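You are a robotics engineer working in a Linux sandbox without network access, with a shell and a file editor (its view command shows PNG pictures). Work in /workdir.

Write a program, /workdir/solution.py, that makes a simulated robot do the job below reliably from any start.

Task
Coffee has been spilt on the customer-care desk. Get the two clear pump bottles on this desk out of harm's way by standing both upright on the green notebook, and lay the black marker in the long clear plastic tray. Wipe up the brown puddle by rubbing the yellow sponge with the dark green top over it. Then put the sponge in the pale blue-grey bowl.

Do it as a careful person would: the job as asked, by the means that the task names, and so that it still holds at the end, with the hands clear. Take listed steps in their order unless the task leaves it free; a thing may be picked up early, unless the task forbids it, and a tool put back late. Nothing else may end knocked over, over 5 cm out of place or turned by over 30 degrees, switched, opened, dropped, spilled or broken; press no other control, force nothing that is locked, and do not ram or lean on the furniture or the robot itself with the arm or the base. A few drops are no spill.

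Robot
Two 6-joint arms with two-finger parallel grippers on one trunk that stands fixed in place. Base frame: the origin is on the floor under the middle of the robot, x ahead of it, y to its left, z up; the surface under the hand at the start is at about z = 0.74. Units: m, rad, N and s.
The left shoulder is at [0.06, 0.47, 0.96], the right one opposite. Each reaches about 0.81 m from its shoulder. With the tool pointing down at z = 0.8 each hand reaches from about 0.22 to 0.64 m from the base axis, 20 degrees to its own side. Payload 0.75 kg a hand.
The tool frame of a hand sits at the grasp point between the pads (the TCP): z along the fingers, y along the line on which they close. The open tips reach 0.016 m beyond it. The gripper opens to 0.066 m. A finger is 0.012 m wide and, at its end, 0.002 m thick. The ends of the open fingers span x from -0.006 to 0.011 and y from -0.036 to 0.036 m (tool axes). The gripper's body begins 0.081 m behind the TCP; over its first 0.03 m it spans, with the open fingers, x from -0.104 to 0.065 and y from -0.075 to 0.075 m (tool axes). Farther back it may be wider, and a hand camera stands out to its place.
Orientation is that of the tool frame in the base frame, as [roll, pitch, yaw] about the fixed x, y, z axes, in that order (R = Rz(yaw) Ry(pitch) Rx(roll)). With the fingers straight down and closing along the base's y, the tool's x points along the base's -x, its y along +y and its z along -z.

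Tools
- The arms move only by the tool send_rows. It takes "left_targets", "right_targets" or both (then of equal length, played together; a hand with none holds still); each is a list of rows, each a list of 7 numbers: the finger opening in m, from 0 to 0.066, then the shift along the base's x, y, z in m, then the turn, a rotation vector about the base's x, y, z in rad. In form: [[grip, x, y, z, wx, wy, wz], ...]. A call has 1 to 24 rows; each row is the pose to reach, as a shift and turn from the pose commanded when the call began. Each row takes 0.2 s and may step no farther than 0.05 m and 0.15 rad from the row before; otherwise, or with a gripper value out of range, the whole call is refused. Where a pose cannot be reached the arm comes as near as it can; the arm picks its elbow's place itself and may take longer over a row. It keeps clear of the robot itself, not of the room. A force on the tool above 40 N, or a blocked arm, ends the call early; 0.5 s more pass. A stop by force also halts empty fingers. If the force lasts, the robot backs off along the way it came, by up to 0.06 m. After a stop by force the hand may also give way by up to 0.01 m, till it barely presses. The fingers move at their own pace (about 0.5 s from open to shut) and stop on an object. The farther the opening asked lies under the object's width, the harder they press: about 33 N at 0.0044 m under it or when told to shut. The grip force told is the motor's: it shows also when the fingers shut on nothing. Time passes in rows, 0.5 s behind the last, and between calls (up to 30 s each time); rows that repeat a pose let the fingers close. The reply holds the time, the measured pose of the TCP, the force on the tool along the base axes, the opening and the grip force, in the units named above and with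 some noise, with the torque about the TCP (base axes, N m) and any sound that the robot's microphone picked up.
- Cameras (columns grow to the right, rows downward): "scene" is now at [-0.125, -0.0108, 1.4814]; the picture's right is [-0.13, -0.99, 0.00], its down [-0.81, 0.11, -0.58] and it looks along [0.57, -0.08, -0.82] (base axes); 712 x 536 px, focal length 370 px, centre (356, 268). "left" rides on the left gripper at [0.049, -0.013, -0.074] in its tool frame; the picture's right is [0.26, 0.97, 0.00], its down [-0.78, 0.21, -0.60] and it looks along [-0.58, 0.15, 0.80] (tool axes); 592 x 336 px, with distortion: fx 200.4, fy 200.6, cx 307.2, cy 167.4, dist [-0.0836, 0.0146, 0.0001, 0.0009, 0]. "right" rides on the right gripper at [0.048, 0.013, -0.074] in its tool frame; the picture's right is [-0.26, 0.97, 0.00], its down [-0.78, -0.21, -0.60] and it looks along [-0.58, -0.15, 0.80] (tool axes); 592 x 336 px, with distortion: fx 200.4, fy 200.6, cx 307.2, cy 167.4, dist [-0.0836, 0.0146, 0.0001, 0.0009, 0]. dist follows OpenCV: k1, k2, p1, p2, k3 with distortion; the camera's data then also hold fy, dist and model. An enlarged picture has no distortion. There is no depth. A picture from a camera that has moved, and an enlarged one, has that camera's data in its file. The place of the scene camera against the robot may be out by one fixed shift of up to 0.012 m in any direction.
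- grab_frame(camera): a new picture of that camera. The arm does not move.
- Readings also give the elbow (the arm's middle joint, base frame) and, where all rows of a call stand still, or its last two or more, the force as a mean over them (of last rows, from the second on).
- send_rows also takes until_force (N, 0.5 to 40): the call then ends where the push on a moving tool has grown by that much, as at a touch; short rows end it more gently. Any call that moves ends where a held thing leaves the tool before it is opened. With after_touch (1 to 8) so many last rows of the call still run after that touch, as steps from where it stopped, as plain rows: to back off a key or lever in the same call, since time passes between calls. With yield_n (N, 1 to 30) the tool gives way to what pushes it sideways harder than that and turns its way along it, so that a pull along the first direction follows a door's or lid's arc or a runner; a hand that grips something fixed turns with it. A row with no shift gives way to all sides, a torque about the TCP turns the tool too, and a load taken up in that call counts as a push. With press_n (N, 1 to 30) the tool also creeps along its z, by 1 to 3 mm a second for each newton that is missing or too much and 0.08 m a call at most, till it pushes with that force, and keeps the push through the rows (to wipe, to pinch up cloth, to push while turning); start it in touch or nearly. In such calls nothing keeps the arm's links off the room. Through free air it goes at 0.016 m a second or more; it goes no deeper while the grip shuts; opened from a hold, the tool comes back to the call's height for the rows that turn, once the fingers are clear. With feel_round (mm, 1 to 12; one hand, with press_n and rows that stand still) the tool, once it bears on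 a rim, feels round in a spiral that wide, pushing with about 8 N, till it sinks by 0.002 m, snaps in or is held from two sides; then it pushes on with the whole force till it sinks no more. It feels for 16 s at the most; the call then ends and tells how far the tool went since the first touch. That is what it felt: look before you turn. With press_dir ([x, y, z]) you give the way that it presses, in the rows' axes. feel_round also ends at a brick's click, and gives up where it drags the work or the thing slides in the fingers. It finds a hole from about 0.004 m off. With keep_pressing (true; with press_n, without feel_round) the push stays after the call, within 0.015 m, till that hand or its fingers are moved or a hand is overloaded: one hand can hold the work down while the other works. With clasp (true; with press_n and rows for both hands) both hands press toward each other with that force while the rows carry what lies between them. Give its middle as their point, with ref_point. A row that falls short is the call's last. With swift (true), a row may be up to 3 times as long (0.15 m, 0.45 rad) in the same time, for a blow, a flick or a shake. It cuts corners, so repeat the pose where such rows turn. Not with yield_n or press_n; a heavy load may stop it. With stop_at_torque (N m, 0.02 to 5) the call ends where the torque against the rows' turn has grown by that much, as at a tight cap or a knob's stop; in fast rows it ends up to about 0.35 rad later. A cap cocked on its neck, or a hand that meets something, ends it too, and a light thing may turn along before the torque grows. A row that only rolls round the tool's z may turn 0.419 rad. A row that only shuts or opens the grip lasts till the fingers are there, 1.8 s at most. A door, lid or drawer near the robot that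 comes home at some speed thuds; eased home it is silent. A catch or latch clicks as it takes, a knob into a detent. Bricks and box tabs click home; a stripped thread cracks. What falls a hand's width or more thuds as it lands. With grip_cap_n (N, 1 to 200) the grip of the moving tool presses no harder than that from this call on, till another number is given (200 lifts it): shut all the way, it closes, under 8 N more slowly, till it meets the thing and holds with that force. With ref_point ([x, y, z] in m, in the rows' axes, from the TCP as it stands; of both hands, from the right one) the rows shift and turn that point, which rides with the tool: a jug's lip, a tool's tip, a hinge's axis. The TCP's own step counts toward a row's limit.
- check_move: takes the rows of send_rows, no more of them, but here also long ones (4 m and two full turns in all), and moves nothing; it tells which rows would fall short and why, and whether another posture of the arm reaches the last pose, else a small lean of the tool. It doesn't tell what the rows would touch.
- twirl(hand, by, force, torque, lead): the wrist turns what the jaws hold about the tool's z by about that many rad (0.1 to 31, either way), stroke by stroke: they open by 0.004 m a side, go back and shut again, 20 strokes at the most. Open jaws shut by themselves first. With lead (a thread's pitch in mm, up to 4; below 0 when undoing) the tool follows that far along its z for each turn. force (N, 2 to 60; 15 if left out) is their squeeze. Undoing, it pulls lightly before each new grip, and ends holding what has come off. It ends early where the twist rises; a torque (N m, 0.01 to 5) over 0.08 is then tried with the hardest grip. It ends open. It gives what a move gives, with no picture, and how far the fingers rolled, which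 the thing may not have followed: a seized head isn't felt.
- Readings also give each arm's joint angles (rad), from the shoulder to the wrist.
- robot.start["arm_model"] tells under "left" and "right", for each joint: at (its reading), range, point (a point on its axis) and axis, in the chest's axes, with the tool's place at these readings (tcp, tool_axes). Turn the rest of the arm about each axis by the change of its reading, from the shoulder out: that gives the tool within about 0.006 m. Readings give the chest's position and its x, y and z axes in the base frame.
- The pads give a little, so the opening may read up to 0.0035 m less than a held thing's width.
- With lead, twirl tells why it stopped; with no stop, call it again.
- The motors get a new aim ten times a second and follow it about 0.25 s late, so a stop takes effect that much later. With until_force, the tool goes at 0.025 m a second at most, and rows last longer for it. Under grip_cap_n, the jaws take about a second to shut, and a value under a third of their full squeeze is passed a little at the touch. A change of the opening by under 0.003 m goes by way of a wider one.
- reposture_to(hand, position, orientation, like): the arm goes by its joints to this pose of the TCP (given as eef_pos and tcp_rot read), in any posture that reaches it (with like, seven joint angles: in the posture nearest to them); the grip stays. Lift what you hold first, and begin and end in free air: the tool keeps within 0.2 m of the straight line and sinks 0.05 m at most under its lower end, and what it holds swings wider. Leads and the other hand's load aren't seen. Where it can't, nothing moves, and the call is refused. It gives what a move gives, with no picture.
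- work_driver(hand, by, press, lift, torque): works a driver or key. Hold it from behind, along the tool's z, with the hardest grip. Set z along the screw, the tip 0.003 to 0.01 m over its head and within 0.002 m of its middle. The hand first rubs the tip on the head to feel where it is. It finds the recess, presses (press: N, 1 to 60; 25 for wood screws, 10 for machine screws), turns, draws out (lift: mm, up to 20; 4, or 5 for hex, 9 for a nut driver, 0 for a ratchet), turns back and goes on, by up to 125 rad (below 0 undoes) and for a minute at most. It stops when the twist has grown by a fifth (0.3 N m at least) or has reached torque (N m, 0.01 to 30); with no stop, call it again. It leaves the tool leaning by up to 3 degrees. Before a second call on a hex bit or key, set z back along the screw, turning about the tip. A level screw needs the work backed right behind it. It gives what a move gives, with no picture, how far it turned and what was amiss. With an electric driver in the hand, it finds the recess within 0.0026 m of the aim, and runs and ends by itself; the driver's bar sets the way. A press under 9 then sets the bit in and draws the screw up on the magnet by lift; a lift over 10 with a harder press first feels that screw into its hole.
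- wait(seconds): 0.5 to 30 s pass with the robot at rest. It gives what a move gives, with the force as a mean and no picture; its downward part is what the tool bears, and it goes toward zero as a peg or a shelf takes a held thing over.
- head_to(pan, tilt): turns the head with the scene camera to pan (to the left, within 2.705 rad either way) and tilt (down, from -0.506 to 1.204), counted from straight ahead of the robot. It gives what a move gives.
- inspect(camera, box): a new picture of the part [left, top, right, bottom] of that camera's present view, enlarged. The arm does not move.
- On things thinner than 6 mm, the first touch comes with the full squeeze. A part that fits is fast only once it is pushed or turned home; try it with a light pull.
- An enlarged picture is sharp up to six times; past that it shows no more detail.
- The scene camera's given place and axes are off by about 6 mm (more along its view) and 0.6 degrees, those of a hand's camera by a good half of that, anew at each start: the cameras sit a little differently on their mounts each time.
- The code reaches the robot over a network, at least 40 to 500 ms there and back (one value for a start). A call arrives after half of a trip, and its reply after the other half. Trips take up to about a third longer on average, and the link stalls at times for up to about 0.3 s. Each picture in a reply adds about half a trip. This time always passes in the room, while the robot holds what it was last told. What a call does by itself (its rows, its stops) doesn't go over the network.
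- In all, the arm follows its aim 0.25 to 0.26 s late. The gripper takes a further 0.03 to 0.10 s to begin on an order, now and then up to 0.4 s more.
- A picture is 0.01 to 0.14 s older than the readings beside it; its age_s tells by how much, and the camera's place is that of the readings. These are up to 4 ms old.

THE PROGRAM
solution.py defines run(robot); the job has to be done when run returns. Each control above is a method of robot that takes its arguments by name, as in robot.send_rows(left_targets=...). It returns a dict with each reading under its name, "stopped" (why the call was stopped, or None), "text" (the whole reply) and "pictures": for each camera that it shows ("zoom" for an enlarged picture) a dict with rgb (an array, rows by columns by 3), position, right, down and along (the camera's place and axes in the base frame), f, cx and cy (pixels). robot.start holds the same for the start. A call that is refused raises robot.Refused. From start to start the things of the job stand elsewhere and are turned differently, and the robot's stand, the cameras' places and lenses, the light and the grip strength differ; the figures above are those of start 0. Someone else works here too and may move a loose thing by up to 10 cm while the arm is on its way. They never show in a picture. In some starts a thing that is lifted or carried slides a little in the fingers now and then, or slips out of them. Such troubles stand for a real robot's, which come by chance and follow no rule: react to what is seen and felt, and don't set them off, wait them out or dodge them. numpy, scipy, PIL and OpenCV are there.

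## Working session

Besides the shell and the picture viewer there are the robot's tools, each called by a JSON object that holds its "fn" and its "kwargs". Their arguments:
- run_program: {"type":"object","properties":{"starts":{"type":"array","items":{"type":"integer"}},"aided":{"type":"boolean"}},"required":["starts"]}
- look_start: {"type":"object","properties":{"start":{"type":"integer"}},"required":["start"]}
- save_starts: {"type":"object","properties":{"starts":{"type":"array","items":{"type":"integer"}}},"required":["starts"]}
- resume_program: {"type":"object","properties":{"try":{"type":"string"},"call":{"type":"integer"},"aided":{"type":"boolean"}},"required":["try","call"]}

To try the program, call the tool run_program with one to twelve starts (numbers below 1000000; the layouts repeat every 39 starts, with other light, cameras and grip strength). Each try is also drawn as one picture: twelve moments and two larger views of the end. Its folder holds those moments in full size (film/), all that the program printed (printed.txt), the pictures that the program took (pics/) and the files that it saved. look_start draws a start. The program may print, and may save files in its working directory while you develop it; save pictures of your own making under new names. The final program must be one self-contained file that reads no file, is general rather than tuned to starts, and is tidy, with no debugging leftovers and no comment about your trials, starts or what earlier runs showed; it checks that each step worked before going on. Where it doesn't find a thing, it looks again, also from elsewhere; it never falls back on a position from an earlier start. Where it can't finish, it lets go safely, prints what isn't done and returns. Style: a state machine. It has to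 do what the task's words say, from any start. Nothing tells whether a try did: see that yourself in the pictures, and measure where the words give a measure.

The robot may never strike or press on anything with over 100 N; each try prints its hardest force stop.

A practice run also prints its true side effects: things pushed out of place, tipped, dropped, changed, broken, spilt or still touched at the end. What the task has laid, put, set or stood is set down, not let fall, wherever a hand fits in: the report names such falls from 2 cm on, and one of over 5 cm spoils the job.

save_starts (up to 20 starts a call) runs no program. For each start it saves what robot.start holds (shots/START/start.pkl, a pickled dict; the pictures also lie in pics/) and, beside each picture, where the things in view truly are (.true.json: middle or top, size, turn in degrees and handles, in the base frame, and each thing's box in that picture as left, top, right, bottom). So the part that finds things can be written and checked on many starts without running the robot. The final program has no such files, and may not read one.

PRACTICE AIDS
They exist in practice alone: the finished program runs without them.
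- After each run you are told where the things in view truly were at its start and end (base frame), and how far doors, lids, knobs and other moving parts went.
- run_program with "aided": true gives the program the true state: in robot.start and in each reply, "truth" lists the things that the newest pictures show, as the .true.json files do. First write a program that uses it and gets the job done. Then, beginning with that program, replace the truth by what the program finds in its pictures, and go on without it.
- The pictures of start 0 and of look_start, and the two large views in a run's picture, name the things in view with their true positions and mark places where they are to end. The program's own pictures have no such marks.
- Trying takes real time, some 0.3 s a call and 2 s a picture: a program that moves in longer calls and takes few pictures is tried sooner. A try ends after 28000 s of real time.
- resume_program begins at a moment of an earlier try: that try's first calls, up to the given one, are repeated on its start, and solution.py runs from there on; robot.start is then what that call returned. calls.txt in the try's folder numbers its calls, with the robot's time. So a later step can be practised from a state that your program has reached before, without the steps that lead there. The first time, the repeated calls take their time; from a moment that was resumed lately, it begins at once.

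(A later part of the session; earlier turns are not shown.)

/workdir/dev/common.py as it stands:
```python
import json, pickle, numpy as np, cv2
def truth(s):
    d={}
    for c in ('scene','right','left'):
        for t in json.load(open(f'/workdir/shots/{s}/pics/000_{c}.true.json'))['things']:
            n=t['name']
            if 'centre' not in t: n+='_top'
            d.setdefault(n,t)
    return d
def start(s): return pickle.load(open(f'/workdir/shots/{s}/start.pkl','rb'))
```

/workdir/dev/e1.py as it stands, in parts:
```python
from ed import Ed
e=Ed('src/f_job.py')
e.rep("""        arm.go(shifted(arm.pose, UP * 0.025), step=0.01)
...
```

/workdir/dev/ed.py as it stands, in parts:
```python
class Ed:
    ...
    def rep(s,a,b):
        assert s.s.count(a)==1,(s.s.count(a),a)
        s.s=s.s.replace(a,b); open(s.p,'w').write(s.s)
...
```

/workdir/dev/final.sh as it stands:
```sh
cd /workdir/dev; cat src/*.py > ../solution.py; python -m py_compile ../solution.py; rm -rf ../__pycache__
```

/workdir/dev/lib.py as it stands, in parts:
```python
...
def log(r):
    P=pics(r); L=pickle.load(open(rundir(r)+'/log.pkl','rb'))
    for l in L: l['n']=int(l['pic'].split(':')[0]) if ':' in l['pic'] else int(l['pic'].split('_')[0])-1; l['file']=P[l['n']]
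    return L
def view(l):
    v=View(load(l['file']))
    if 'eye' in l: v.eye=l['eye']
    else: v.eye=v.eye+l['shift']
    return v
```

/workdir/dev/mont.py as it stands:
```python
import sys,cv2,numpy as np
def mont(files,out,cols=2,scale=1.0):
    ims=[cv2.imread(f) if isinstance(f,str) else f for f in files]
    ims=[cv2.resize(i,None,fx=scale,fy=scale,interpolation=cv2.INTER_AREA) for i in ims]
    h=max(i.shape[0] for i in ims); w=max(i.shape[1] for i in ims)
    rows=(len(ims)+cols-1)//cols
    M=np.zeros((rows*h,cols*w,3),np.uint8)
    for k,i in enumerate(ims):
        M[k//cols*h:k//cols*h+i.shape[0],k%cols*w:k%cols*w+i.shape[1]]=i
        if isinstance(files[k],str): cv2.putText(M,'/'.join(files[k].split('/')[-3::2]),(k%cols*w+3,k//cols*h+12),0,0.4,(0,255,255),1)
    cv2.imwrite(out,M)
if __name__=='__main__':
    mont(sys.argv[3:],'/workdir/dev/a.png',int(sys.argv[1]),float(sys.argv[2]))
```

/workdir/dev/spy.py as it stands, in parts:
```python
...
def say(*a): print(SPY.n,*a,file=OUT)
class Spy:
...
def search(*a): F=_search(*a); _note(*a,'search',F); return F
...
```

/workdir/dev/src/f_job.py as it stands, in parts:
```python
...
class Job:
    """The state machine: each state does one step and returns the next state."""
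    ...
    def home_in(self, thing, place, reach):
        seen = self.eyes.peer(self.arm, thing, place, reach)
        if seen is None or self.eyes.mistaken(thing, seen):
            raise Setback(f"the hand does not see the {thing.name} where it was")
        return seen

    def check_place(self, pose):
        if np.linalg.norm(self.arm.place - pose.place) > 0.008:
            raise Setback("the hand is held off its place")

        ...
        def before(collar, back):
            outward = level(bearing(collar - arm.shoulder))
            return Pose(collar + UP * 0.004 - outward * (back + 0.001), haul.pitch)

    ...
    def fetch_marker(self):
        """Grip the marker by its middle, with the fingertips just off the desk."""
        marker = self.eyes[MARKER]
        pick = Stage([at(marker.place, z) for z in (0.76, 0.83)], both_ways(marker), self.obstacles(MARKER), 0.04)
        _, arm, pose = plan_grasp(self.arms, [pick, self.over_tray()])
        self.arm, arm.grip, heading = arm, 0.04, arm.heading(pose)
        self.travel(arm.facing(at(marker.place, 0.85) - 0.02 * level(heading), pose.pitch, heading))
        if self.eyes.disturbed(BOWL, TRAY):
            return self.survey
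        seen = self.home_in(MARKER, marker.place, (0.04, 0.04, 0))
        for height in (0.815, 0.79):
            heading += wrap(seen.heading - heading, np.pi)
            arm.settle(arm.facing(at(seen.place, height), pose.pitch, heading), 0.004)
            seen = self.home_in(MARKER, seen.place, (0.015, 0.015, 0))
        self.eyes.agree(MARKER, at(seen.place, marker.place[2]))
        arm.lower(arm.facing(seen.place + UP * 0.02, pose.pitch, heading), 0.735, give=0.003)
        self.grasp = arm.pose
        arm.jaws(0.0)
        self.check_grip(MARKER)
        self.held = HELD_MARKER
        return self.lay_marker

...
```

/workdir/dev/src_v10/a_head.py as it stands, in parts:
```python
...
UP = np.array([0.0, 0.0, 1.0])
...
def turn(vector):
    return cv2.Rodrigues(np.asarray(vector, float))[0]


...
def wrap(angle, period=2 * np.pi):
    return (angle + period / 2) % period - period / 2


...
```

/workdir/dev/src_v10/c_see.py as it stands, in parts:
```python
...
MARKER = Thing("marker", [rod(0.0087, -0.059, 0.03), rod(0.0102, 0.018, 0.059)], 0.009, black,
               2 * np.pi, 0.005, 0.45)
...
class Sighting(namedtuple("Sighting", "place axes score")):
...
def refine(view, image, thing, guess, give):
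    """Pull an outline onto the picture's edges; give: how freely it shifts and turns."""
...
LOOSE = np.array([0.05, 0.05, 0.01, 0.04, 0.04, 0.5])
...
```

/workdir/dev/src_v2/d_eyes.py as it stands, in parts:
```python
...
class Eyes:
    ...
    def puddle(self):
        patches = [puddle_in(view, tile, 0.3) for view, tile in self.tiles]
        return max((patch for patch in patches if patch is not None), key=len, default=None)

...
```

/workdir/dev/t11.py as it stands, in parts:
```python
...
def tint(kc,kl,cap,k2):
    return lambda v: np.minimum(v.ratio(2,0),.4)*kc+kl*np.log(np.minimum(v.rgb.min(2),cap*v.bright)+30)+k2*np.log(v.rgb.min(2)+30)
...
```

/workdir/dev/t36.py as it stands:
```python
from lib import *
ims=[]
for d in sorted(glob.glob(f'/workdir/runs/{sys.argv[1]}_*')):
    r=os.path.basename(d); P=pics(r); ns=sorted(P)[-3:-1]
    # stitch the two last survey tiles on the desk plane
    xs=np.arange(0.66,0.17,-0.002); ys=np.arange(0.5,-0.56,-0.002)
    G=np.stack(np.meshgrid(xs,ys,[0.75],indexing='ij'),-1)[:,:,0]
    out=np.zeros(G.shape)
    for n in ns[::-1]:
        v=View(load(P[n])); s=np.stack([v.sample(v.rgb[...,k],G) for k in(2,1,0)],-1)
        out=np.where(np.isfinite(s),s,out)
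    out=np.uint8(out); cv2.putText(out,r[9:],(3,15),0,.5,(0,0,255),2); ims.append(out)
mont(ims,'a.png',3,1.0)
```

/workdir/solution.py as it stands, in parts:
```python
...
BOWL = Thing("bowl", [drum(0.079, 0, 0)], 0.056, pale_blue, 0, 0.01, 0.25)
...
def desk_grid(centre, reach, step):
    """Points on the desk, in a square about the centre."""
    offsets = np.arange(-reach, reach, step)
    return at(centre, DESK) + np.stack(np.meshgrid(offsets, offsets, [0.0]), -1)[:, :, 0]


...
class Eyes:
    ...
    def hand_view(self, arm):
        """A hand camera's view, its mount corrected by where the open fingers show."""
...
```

```bash
cd /workdir/dev; cat > t62.py <<'E'
from lib import *
import re
rows=[]
for f in sorted(glob.glob('/workdir/runs/*/out.txt')):
    if int(f.split('/')[3][:3])<28: continue
    cur=None
    for l in open(f):
        if 'STATE fetch_marker' in l: cur=[f.split('/')[3]]; p=None
        elif 'STATE' in l:
            if cur and len(cur)==4: rows.append((cur,p))
            cur=None
        elif cur is not None and ' go ' in l: p=l.split()[2]+re.search(r'p\d+ s-?\d+',l).group(0)
        elif cur is not None and ' see ' in l:
            m=re.search(r'marker ([\d.]+) \[(.*?)\] h(-?\d+) tilt\S+ \[(.*?)\]',l)
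            if m: cur.append((float(m[1]),np.array(m[2].split(),float),float(m[3]),np.array(m[4].split(),float)))
for cur,p in rows:
    h=np.radians(cur[1][2]); A=turn(UP*h)
    print(cur[0],p,' | '.join('%.2f %s%s'%(c[0],np.round(c[3]@A).astype(int),'F' if abs(wrap(np.radians(c[2])-h))>2 else '') for c in cur[1:]))
E
python t62.py
```

```text
028_start11 rp90 s69 0.91 [7 0 0] | 0.91 [ 7  0 -1] | 0.83 [ 8 -1  0]
028_start12 rp90 s66 0.90 [11  1 -2] | 0.89 [10  1 -3] | 0.83 [ 9  1 -2]
028_start13 rp90 s67 0.93 [-3  1 -4] | 0.85 [ 4 -2  0] | 0.89 [ 6 -2  0]
028_start16 rp90 s66 0.90 [ 2  3 -5] | 0.85 [ 7  1 -1] | 0.85 [8 2 0]
028_start18 rp90 s73 0.91 [14  3 -3] | 0.90 [12  2 -4] | 0.91 [10  1 -3]
028_start19 rp90 s74 0.92 [ 9  7 -3] | 0.92 [ 8  4 -3] | 0.89 [ 6  2 -3]
028_start21 rp90 s71 0.89 [ 7 -1 -1] | 0.79 [11 -1  2] | 0.76 [12  0  3]
028_start22 rp90 s68 0.86 [ 4  3 -7] | 0.87 [ 6  2 -4] | 0.85 [ 5  1 -3]
028_start23 rp90 s72 0.89 [ 8  2 -2] | 0.89 [9 1 0] | 0.83 [8 1 0]
030_start15 rp90 s59 0.85 [ 5 -1  0] | 0.91 [ 7 -1 -1] | 0.91 [ 7 -1 -1]
030_start24 rp90 s57 0.91 [ 0 -3 -6] | 0.79 [10 -4 -2] | 0.85 [11 -2 -2]
030_start25 rp90 s60 0.87 [11 -1  5] | 0.88 [ 9 -1  2] | 0.87 [9 0 0]
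030_start26 rp90 s53 0.90 [ 3 -2 -2] | 0.88 [ 5 -3 -2] | 0.87 [ 6 -3 -2]
030_start27 rp89 s63 0.91 [ 8 -3 -4] | 0.84 [11 -3  0] | 0.88 [ 9 -2  0]
030_start28 rp90 s67 0.91 [-3  0 -1] | 0.79 [ 4 -3  1] | 0.79 [ 9 -3  4]
030_start30 rp89 s69 0.92 [-2  1 -2] | 0.92 [5 0 0] | 0.91 [7 0 2]
030_start31 rp90 s59 0.91 [-7  1  2] | 0.75 [ 3 -5  1] | 0.79 [ 7 -2  2]
030_start34 rp90 s56 0.91 [ 0  3 -7] | 0.91 [ 5  1 -3] | 0.91 [ 5  0 -2]
030_start35 rp90 s75 0.91 [10  2 -2] | 0.89 [ 8  1 -4] | 0.87 [ 7  0 -4]
034_start11 rp90 s69 0.91 [ 7  0 -1] | 0.90 [ 7 -1 -1] | 0.84 [ 8 -1  0]
034_start14 rp90 s56 0.88 [11 -6  3] | 0.76 [15 -3  5] | 0.72 [20 -2  7]
034_start16 rp90 s66 0.90 [ 2  3 -5] | 0.85 [ 7  1 -1] | 0.90 [ 8  1 -1]
034_start17 rp90 s76 0.91 [ 6 -2 -4] | 0.89 [ 9 -2 -1] | 0.87 [ 9 -2  0]
034_start24 rp89 s57 0.90 [ 0 -3 -6] | 0.82 [ 8 -3 -4] | 0.84 [11 -1 -2]
034_start31 rp90 s60 0.90 [-7  1  2] | 0.75 [ 3 -5  1] | 0.76 [ 7 -3  3]
034_start33 rp90 s65 0.90 [ 4  0 -3] | 0.83 [ 8  0 -1] | 0.83 [9 0 0]
034_start34 rp90 s56 0.90 [ 0  3 -7] | 0.90 [ 5  1 -3] | 0.91 [ 5  0 -2]
034_start38 rp90 s61 0.91 [ 3 -1 -1] | 0.85 [ 9 -3  1] | 0.87 [11 -1  1]
034_start4 rp90 s68 0.89 [ 7 -1 -5] | 0.89 [ 9  0 -2] | 0.88 [ 9 -1 -2]
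035_start100 rp90 s68 0.92 [ 5  4 -6] | 0.89 [ 6  2 -4] | 0.85 [ 5  1 -3]
035_start101 rp90 s72 0.94 [ 5  2 -7] | 0.93 [ 9  1 -3] | 0.92 [ 9  0 -2]
035_start102 rp89 s57 0.92 [ 5 -4 -1] | 0.79 [13 -4  2] | 0.78 [17 -3  4]
035_start103 rp90 s61 0.92 [ 5 -2 -5] | 0.91 [ 8 -2 -2] | 0.91 [ 8 -1 -2]
035_start104 rp90 s53 0.89 [5 1 0] | 0.88 [5 0 0] | 0.80 [7 0 1]
035_start105 rp90 s63 0.89 [11 -2  1] | 0.85 [11 -2  0] | 0.82 [10 -2  0]
035_start106 rp90 s67 0.86 [-4  1 -3] | 0.84 [ 2 -1 -1] | 0.83 [ 5 -1 -1]
035_start107 lp79 s-15 0.88 [ 4  6 -4] | 0.68 [ 4  6 -1]F | 0.61 [2 5 1]F
035_start108 rp90 s69 0.80 [ 0 -1  0] | 0.82 [4 0 2] | 0.78 [ 9 -1  4]
035_start109 rp90 s59 0.77 [-8  0  1] | 0.79 [ 4 -6  0] | 0.87 [ 8 -4  1]
035_start110 rp89 s57 0.81 [15 -4  4] | 0.87 [13 -3  0] | 0.87 [14 -1 -1]
035_start111 rp90 s66 0.92 [ 3 -2  0] | 0.87 [ 7 -1  2] | 0.89 [ 8 -1  2]
039_start103 rp90 s61 0.92 [ 5 -2 -4] | 0.92 [ 8 -1 -2] | 0.91 [ 9 -1 -2]
039_start106 rp90 s67 0.87 [-3  1 -3] | 0.81 [ 4 -1  0] | 0.87 [5 0 0]
039_start112 rp89 s56 0.92 [ 2  3 -3] | 0.87 [5 1 0] | 0.87 [5 0 0]
039_start113 rp90 s75 0.92 [ 9  2 -2] | 0.91 [ 9  0 -1] | 0.91 [ 9  0 -1]
039_start114 lp60 s-41 0.73 [ 9 -3  0] | 0.60 [ 7 -1  1] | 0.64 [9 1 0]
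039_start115 rp89 s70 0.90 [14  0 -4] | 0.91 [13  1 -3] | 0.84 [12  1 -3]
039_start116 rp90 s61 0.93 [ 1 -1 -4] | 0.86 [ 8 -3 -1] | 0.90 [10 -2  1]
039_start117 rp90 s64 0.93 [ 3  1 -2] | 0.87 [6 0 1] | 0.86 [7 0 0]
039_start118 rp89 s61 0.91 [ 6  0 -4] | 0.89 [ 7 -1 -1] | 0.85 [ 7 -1 -1]
039_start119 rp90 s63 0.92 [ 4  1 -3] | 0.89 [ 6  1 -2] | 0.86 [ 5 -1 -2]
040_start106 rp90 s67 0.88 [-3  1 -3] | 0.85 [ 3 -1 -1] | 0.82 [5 0 0]
040_start120 rp90 s69 0.90 [ 1  8 -7] | 0.84 [ 3  5 -4] | 0.83 [ 3  4 -3]
040_start121 rp90 s68 0.85 [10 -1 -1] | 0.91 [ 7 -1 -2] | 0.86 [ 7 -1 -2]
040_start122 rp90 s68 0.91 [14  4 -4] | 0.90 [12  2 -5] | 0.89 [10  1 -4]
040_start123 rp90 s79 0.90 [ 5  1 -6] | 0.89 [ 8  1 -3] | 0.88 [ 8  1 -2]
040_start124 rp90 s69 0.88 [ 5 -6 -3] | 0.81 [10 -4 -1] | 0.79 [11 -3  0]
040_start125 rp90 s70 0.91 [9 0 1] | 0.89 [ 9 -1  1] | 0.84 [ 9 -1  1]
040_start126 rp90 s66 0.84 [ 4 -4 -2] | 0.84 [ 6 -2 -2] | 0.82 [ 9 -2  0]
040_start127 rp90 s66 0.92 [ 7 -2  0] | 0.86 [ 9 -1  2] | 0.80 [11 -1  3]
040_start128 rp90 s68 0.94 [ 2  2 -4] | 0.87 [ 4  1 -3] | 0.85 [ 4  1 -1]
040_start129 rp90 s66 0.93 [11  0 -4] | 0.91 [11  0 -2] | 0.91 [10 -1 -2]
040_start130 rp90 s67 0.91 [ 0  1 -1] | 0.81 [ 6 -2  2] | 0.80 [ 8 -2  3]
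054_start1033 rp90 s73 0.93 [ 8  9 -4] | 0.90 [ 7  5 -4] | 0.84 [ 6  3 -3]
059_start1054 rp90 s61 0.92 [ 8  4 -3] | 0.83 [11  2  3] | 0.85 [10  2  4]
060_start1050 lp59 s-39 0.74 [18 -2 -5] | 0.59 [11  0 -3] | 0.69 [ 33   4 -12]F
060_start1050 rp90 s126 0.84 [12 -4 -6] | 0.81 [12 -1 -4] | 0.80 [10  0 -4]
```

```bash
cd /workdir/dev; cat > t63.py <<'E'
from lib import *
for f in sorted(glob.glob('/workdir/runs/*/log.pkl')):
    r=f.split('/')[3]
    if int(r[:3])<30 or r[:3] in('054','059'): continue
    try: L=log(r)
    except Exception as e: continue
    L=[l for l in L if l['thing']=='marker' and l.get('kind')=='close' and l['fits']]
    for k in range(0,len(L)-2,3):
        prev=Sighting(*L[k]['fits'][0]); out=[]; big=False
        for l in L[k+1:k+3]:
            v=view(l); old=Sighting(*l['fits'][0]); im=MARKER.tint(v)
            new=refine(v,im,MARKER,prev,LOOSE)
            d=np.round((new.place-old.place)@prev.axes*1000).astype(int)
            e=np.round((new.place-l['T']['marker']['centre'])@prev.axes*1000).astype(int)
            out.append('%.2f/%.2f d%s e%s dh%.0f tilt%.0f'%(old.score,new.score,d,e,np.degrees(wrap(new.heading-old.heading,np.pi)),np.degrees(np.arccos(new.axes[2,2])))); prev=new
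            big|=abs(d).max()>2 or new.score<0.7
        print(r,' | '.join(out)) if big else print('.',end='')
E
python t63.py
```

```text
.030_start24 0.79/0.81 d[-3  0 -2] e[ 7 -4 -5] dh-0 tilt2 | 0.85/0.84 d[0 0 1] e[11 -2 -1] dh-0 tilt2
.........................035_start107 0.68/0.64 d[ 0  0 -1] e[ 3  6 -2] dh-2 tilt1 | 0.61/0.60 d[ 4  1 -5] e[ 5  6 -4] dh-3 tilt1
........039_start114 0.60/0.59 d[-1  0  0] e[ 6 -2  1] dh-0 tilt0 | 0.64/0.64 d[0 0 0] e[8 1 1] dh-0 tilt1
................040_start130 0.81/0.82 d[-1  0  0] e[ 5 -2  1] dh-0 tilt1 | 0.80/0.81 d[-3  0 -1] e[ 6 -2  2] dh-0 tilt2
060_start1050 0.59/0.59 d[0 0 0] e[12  0 -3] dh0 tilt0 | 0.69/0.65 d[-19  -3   9] e[14  2 -3] dh-1 tilt1
.
```

```bash
cd /workdir/dev; python - <<'E'
from ed import Ed
e=Ed('src/f_job.py')
e.rep('''    def check_place(self, pose):
''','''    def keep_sight(self, thing, before):
        """Follow a thing from its last sighting, as a new search may slide along one that is partly out of view."""
        view = self.eyes.hand_view(self.arm)
        seen = refine(view, thing.tint(view), thing, before, LOOSE)
        return seen if seen.score > thing.least else self.home_in(thing, before.place, (0.015, 0.015, 0))

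    def check_place(self, pose):
''')
e.rep('''            seen = self.home_in(MARKER, seen.place, (0.015, 0.015, 0))
''','''            seen = self.keep_sight(MARKER, seen)
''')
E
cat > probe_r.py <<'E'

def run(robot):
    global SPY
    SPY=Spy(robot); job=Job(SPY)
    job.puddle=desk_grid(np.array([0.488,-0.043,0.74]),0.025,0.002).reshape(-1,3); job.wipes=1; job.unswept=job.puddle[:0]
    homes=[[0.3833,-0.1874,0.796],[0.40,-0.13,0.796],[0.47,-0.17,0.796],[0.3833,-0.1874,0.796]]
    job.bowl_home=np.array(homes.pop(0)); fin=job.finish
    def finish():
        fin(); say('HOME',job.bowl_home,job.eyes[BOWL].place,SPY.T['plastic bowl'],SPY.T['sponge']['centre'])
        if homes:
            job.bowl_home=np.array(homes.pop(0)); job.returns=0; return job.decide
    job.finish=finish
    job.run()
E
cat src/*.py spy.py probe_r.py > ../solution.py; python -m py_compile ../solution.py; rm -rf ../__pycache__
```

```text
(no output)
```

{"fn": "resume_program", "kwargs": {"try": "057_start1054", "call": 190, "aided": true}}

```text
start 1054: the program ran to its end; ended at 519 s after 46 calls; force stops 0; side effects: none; picture: runs/061_start1054/film.png
truly, at the start (base frame, m): front sanitizer bottle middle [0.581, 0.067, 0.835], turned 168.0 degrees; notebook middle [0.374, 0.173, 0.746], turned 132.0 degrees; back sanitizer bottle middle [0.634, -0.092, 0.831], turned 42.0 degrees; marker middle [0.53, -0.233, 0.749], turned -180.0 degrees; acrylic pen tray top [0.452, -0.33, 0.743], turned 180.0 degrees; sponge middle [0.37, -0.01, 0.756]; plastic bowl middle [0.384, -0.177, 0.768], turned 39.0 degrees; acrylic pen tray middle [0.452, -0.33, 0.764], turned 180.0 degrees; back sanitizer bottle pump middle [0.637, -0.089, 0.942], slid to -0.0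 (shut 0.0, open 0.013); marker cap middle [0.529, -0.281, 0.75], turned -180.0 degrees; mug middle [0.64, 0.73, 0.787], turned 20.0 degrees; front sanitizer bottle pump middle [0.585, 0.069, 0.95], slid to -0.0 (shut 0.0, open 0.013); control key middle [0.641, -0.334, 0.754], slid to 0.0 (shut 0.0, open 0.003); caps key middle [0.666, -0.306, 0.756], slid to 0.0 (shut 0.0, open 0.003); shift key middle [0.659, -0.324, 0.755], slid to 0.0 (shut 0.0, open 0.003); tab key middle [0.675, -0.289, 0.757], slid to 0.0 (shut 0.0, open 0.003)
truly, at the end (base frame, m): front sanitizer bottle middle [0.407, 0.212, 0.848], turned 169.0 degrees; notebook middle [0.374, 0.173, 0.746], turned 132.0 degrees; back sanitizer bottle middle [0.328, 0.161, 0.844], turned 77.0 degrees; marker middle [0.453, -0.33, 0.753], turned 90.0 degrees; acrylic pen tray top [0.451, -0.33, 0.743], turned 180.0 degrees; sponge middle [0.383, -0.188, 0.761]; plastic bowl middle [0.381, -0.186, 0.768], turned 27.0 degrees; front sanitizer bottle pump middle [0.41, 0.214, 0.963], slid to -0.0 (shut 0.0, open 0.013); back sanitizer bottle pump middle [0.328, 0.165, 0.955], slid to -0.0 (shut 0.0, open 0.013); marker cap middle [0.406, -0.329, 0.754], turned 90.0 degrees; acrylic pen tray middle [0.451, -0.33, 0.764], turned 180.0 degrees
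truly, parts that move: back sanitizer bottle pump slides from 0 (shut) to 13 (open) mm: -0 at the start, -0 to -0 on the way, -0 at the end; front sanitizer bottle pump slides from 0 (shut) to 13 (open) mm: -0 at the start, -0 to -0 on the way, -0 at the end; control key slides from 0 (shut) to 3 (open) mm: 0 at the start, 0 to 0 on the way, 0 at the end; caps key slides from 0 (shut) to 3 (open) mm: 0 at the start, 0 to 0 on the way, 0 at the end; shift key slides from 0 (shut) to 3 (open) mm: 0 at the start, 0 to 0 on the way, 0 at the end; tab key slides from 0 (shut) to 3 (open) mm: 0 at the start, 0 to 0 on the way, 0 at the end; letter b key slides from 0 (shut) to 3 (open) mm: 0 at the start, 0 to 0 on the way, 0 at the end; space key slides from 0 (shut) to 3 (open) mm: 0 at the start, 0 to 0 on the way, 0 at the end
The job is done.
The job is done.
The job is done.
The job is done.
```

```bash
cd /workdir; grep -E "HOME|MOVED|STATE return|SETBACK| go " runs/061_start1054/out.txt | cut -c1-175
```

```text
3   go l [0.33 0.52 1.08] p90 s0 n2 err [-0.2 -0.3  0.6] F [-0.5, -1.5, 0.2] gap 0.0657 0.1
6   go r [ 0.33 -0.52  1.08] p90 s0 n2 err [ 0.3 -0.2  1.3] F [3.1, 0.2, 2.5] gap 0.0661 0.0
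10 STATE return_bowl t=398 cpu 20
11   go r [ 0.3972 -0.1861  0.846 ] p90 s5 n3 err [-1.  -0.2 -0.6] F [-9.1, -6.2, -2.3] gap 0.0 22.7
13   go r [ 0.3972 -0.1861  0.796 ] p90 s5 n1 err [-0.4  0.7 -1.8] F [1.4, 0.8, -3.1] gap 0.0 23.0
14 MOVED sponge [0.439, -0.173, 0.761] [0.384, -0.186, 0.761] None
14 MOVED plastic bowl [0.437, -0.172, 0.768] [0.382, -0.184, 0.768] 0
15   go r [ 0.3385 -0.1917  0.846 ] p90 s-2 n3 err [-0.3 -0.4 -0.7] F [-0.6, 1.6, -2.4] gap 0.0 22.9
16   go r [ 0.33 -0.52  1.08] p90 s0 n3 err [ 0.5 -0.5 -0.2] F [1.5, 0.9, -0.7] gap 0.0657 0.1
19 HOME [ 0.3833 -0.1874  0.796 ] [ 0.3808 -0.1944  0.796 ] {'name': 'plastic bowl', 'centre': [0.382, -0.184, 0.768], 'size': [0.156, 0.152, 0.056], 'yaw': 31.0, 'tilt': 0, '
19 STATE return_bowl t=436 cpu 25
20   go r [ 0.3922 -0.1561  0.846 ] p90 s2 n3 err [-0.3 -1.7 -1.7] F [-6.3, -5.8, -3.0] gap 0.0 25.7
22   go r [ 0.3922 -0.1561  0.796 ] p90 s2 n1 err [-0.1  0.2 -0.7] F [-2.0, -2.5, -2.4] gap 0.0 26.1
23 MOVED sponge [0.384, -0.186, 0.761] [0.4, -0.135, 0.761] None
23 MOVED plastic bowl [0.382, -0.184, 0.768] [0.397, -0.133, 0.768] 0
24   go r [ 0.4129 -0.0869  0.846 ] p90 s-3 n3 err [ 0.  -0.4  1.1] F [-8.1, -10.5, -2.6] gap 0.0 26.0
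25   go r [ 0.33 -0.52  1.08] p90 s0 n3 err [0.1 0.6 0.5] F [0.1, 1.0, -1.8] gap 0.0661 0.1
28 HOME [ 0.4   -0.13   0.796] [ 0.3969 -0.143   0.796 ] {'name': 'plastic bowl', 'centre': [0.397, -0.133, 0.768], 'size': [0.156, 0.152, 0.056], 'yaw': 31.0, 'tilt': 0, 'foo
28 STATE return_bowl t=463 cpu 30
29   go r [ 0.4344 -0.1569  0.846 ] p90 s5 n3 err [0.9 0.4 0.9] F [-2.0, -0.7, -1.5] gap 0.0 25.5
31   go r [ 0.4344 -0.1569  0.796 ] p90 s5 n1 err [ 0.2 -0.2  0.5] F [2.2, 0.4, -0.7] gap 0.0 25.5
32 MOVED sponge [0.4, -0.135, 0.761] [0.473, -0.166, 0.761] None
32 MOVED plastic bowl [0.397, -0.133, 0.768] [0.47, -0.165, 0.768] 0
33   go r [ 0.5122 -0.1856  0.846 ] p90 s14 n3 err [-1.2 -0.1 -0.7] F [-11.9, -6.5, -4.0] gap 0.0 25.5
34   go r [ 0.33 -0.52  1.08] p90 s0 n3 err [ 2.3 -0.5  0.3] F [7.1, -1.5, 4.6] gap 0.0661 0.0
37 HOME [ 0.47  -0.17   0.796] [ 0.4715 -0.1757  0.796 ] {'name': 'plastic bowl', 'centre': [0.47, -0.165, 0.768], 'size': [0.156, 0.152, 0.056], 'yaw': 34.0, 'tilt': 0, 'foot
37 STATE return_bowl t=489 cpu 35
38   go r [ 0.4318 -0.181   0.846 ] p90 s7 n3 err [-0.  -1.2  0.8] F [-5.6, -4.8, -3.1] gap 0.0 25.1
40   go r [ 0.4318 -0.181   0.796 ] p90 s7 n1 err [-1.6 -0.1 -2. ] F [-3.9, -2.5, -1.2] gap 0.0 25.6
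41 MOVED sponge [0.473, -0.166, 0.761] [0.383, -0.188, 0.761] None
41 MOVED plastic bowl [0.47, -0.165, 0.768] [0.381, -0.186, 0.768] 0
42   go r [ 0.3387 -0.1933  0.846 ] p90 s-2 n3 err [ 0.1 -0.6  0.3] F [1.1, -0.1, -0.2] gap 0.0 25.6
43   go r [ 0.33 -0.52  1.08] p90 s0 n3 err [-0.2 -0.1  1.3] F [2.7, 0.7, 3.8] gap 0.0661 0.1
46 HOME [ 0.3833 -0.1874  0.796 ] [ 0.38  -0.196  0.796] {'name': 'plastic bowl', 'centre': [0.381, -0.186, 0.768], 'size': [0.156, 0.152, 0.056], 'yaw': 27.0, 'tilt': 0, 'foo
```

```bash
cd /workdir/dev; sh final.sh; diff ../solution.py solution_056.py; awk 'length>120' ../solution.py; python t36.py 057
```

```text
950c950
< MOST_WIPES, MOST_RETURNS = 5, 3
---
> MOST_WIPES = 5
966c966
<         self.grasp = self.collar = self.puddle = self.stains = self.unswept = self.bowl_home = None
---
>         self.grasp = self.collar = self.puddle = self.stains = self.unswept = None
968c968
<         self.wipes = self.returns = 0
---
>         self.wipes = 0
1018,1023d1017
<     def keep_sight(self, thing, before):
<         """Follow a thing from its last sighting, as a new search may slide along one that is partly out of view."""
<         view = self.eyes.hand_view(self.arm)
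<         seen = refine(view, thing.tint(view), thing, before, LOOSE)
<         return seen if seen.score > thing.least else self.home_in(thing, before.place, (0.015, 0.015, 0))
< 
1072,1073d1065
<         if self.bowl_home is None:
<             self.bowl_home = self.eyes[BOWL].place - self.eyes.shift
1076,1077d1067
<         elif self.bowl_astray() and self.returns < MOST_RETURNS:
<             return self.return_bowl
1110,1112d1099
<     def bowl_astray(self):
<         return apart(self.eyes[BOWL].place, self.bowl_home + self.eyes.shift) > 0.04
< 
1141,1142c1128
<         undone = [WIPING] * (len(self.stains) > 12) + ["keeping the bowl in its place"] * int(self.bowl_astray())
<         print(f"Not done: {'; '.join(undone)}" if undone else "The job is done.")
---
>         print(f"Not done: {WIPING}" if len(self.stains) > 12 else "The job is done.")
1252c1238
<             seen = self.keep_sight(MARKER, seen)
---
>             seen = self.home_in(MARKER, seen.place, (0.015, 0.015, 0))
1420,1438d1405
<         return self.survey
< 
<     # ------------------------------------------------------------ the bowl
< 
<     def return_bowl(self):
<         """Draw the bowl back to where it stood at first, with the shut fingers inside its rim."""
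<         self.returns += 1
<         bowl, home = (at(place, DESK + BOWL.height)
<                       for place in (self.eyes[BOWL].place, self.bowl_home + self.eyes.shift))
<         way = unit(home - bowl)
<         pull = Stage([bowl + 0.04 * way, home + 0.065 * way], ANY_WAY, self.obstacles(BOWL, SPONGE), 0.0)
<         _, arm, start = plan_grasp(self.arms, [pull])
<         self.arm, arm.grip = arm, 0.0
<         self.travel(shifted(start, UP * 0.05))
<         if not self.eyes.disturbed(BOWL):
<             end = arm.facing(pull.places[1], start.pitch, arm.heading(start))
<             arm.settle(start, 0.004)
<             self.check_place(start)
<             arm.go(end, shifted(end, -0.02 * way), shifted(end, UP * 0.05 - 0.02 * way), step=0.006)
```

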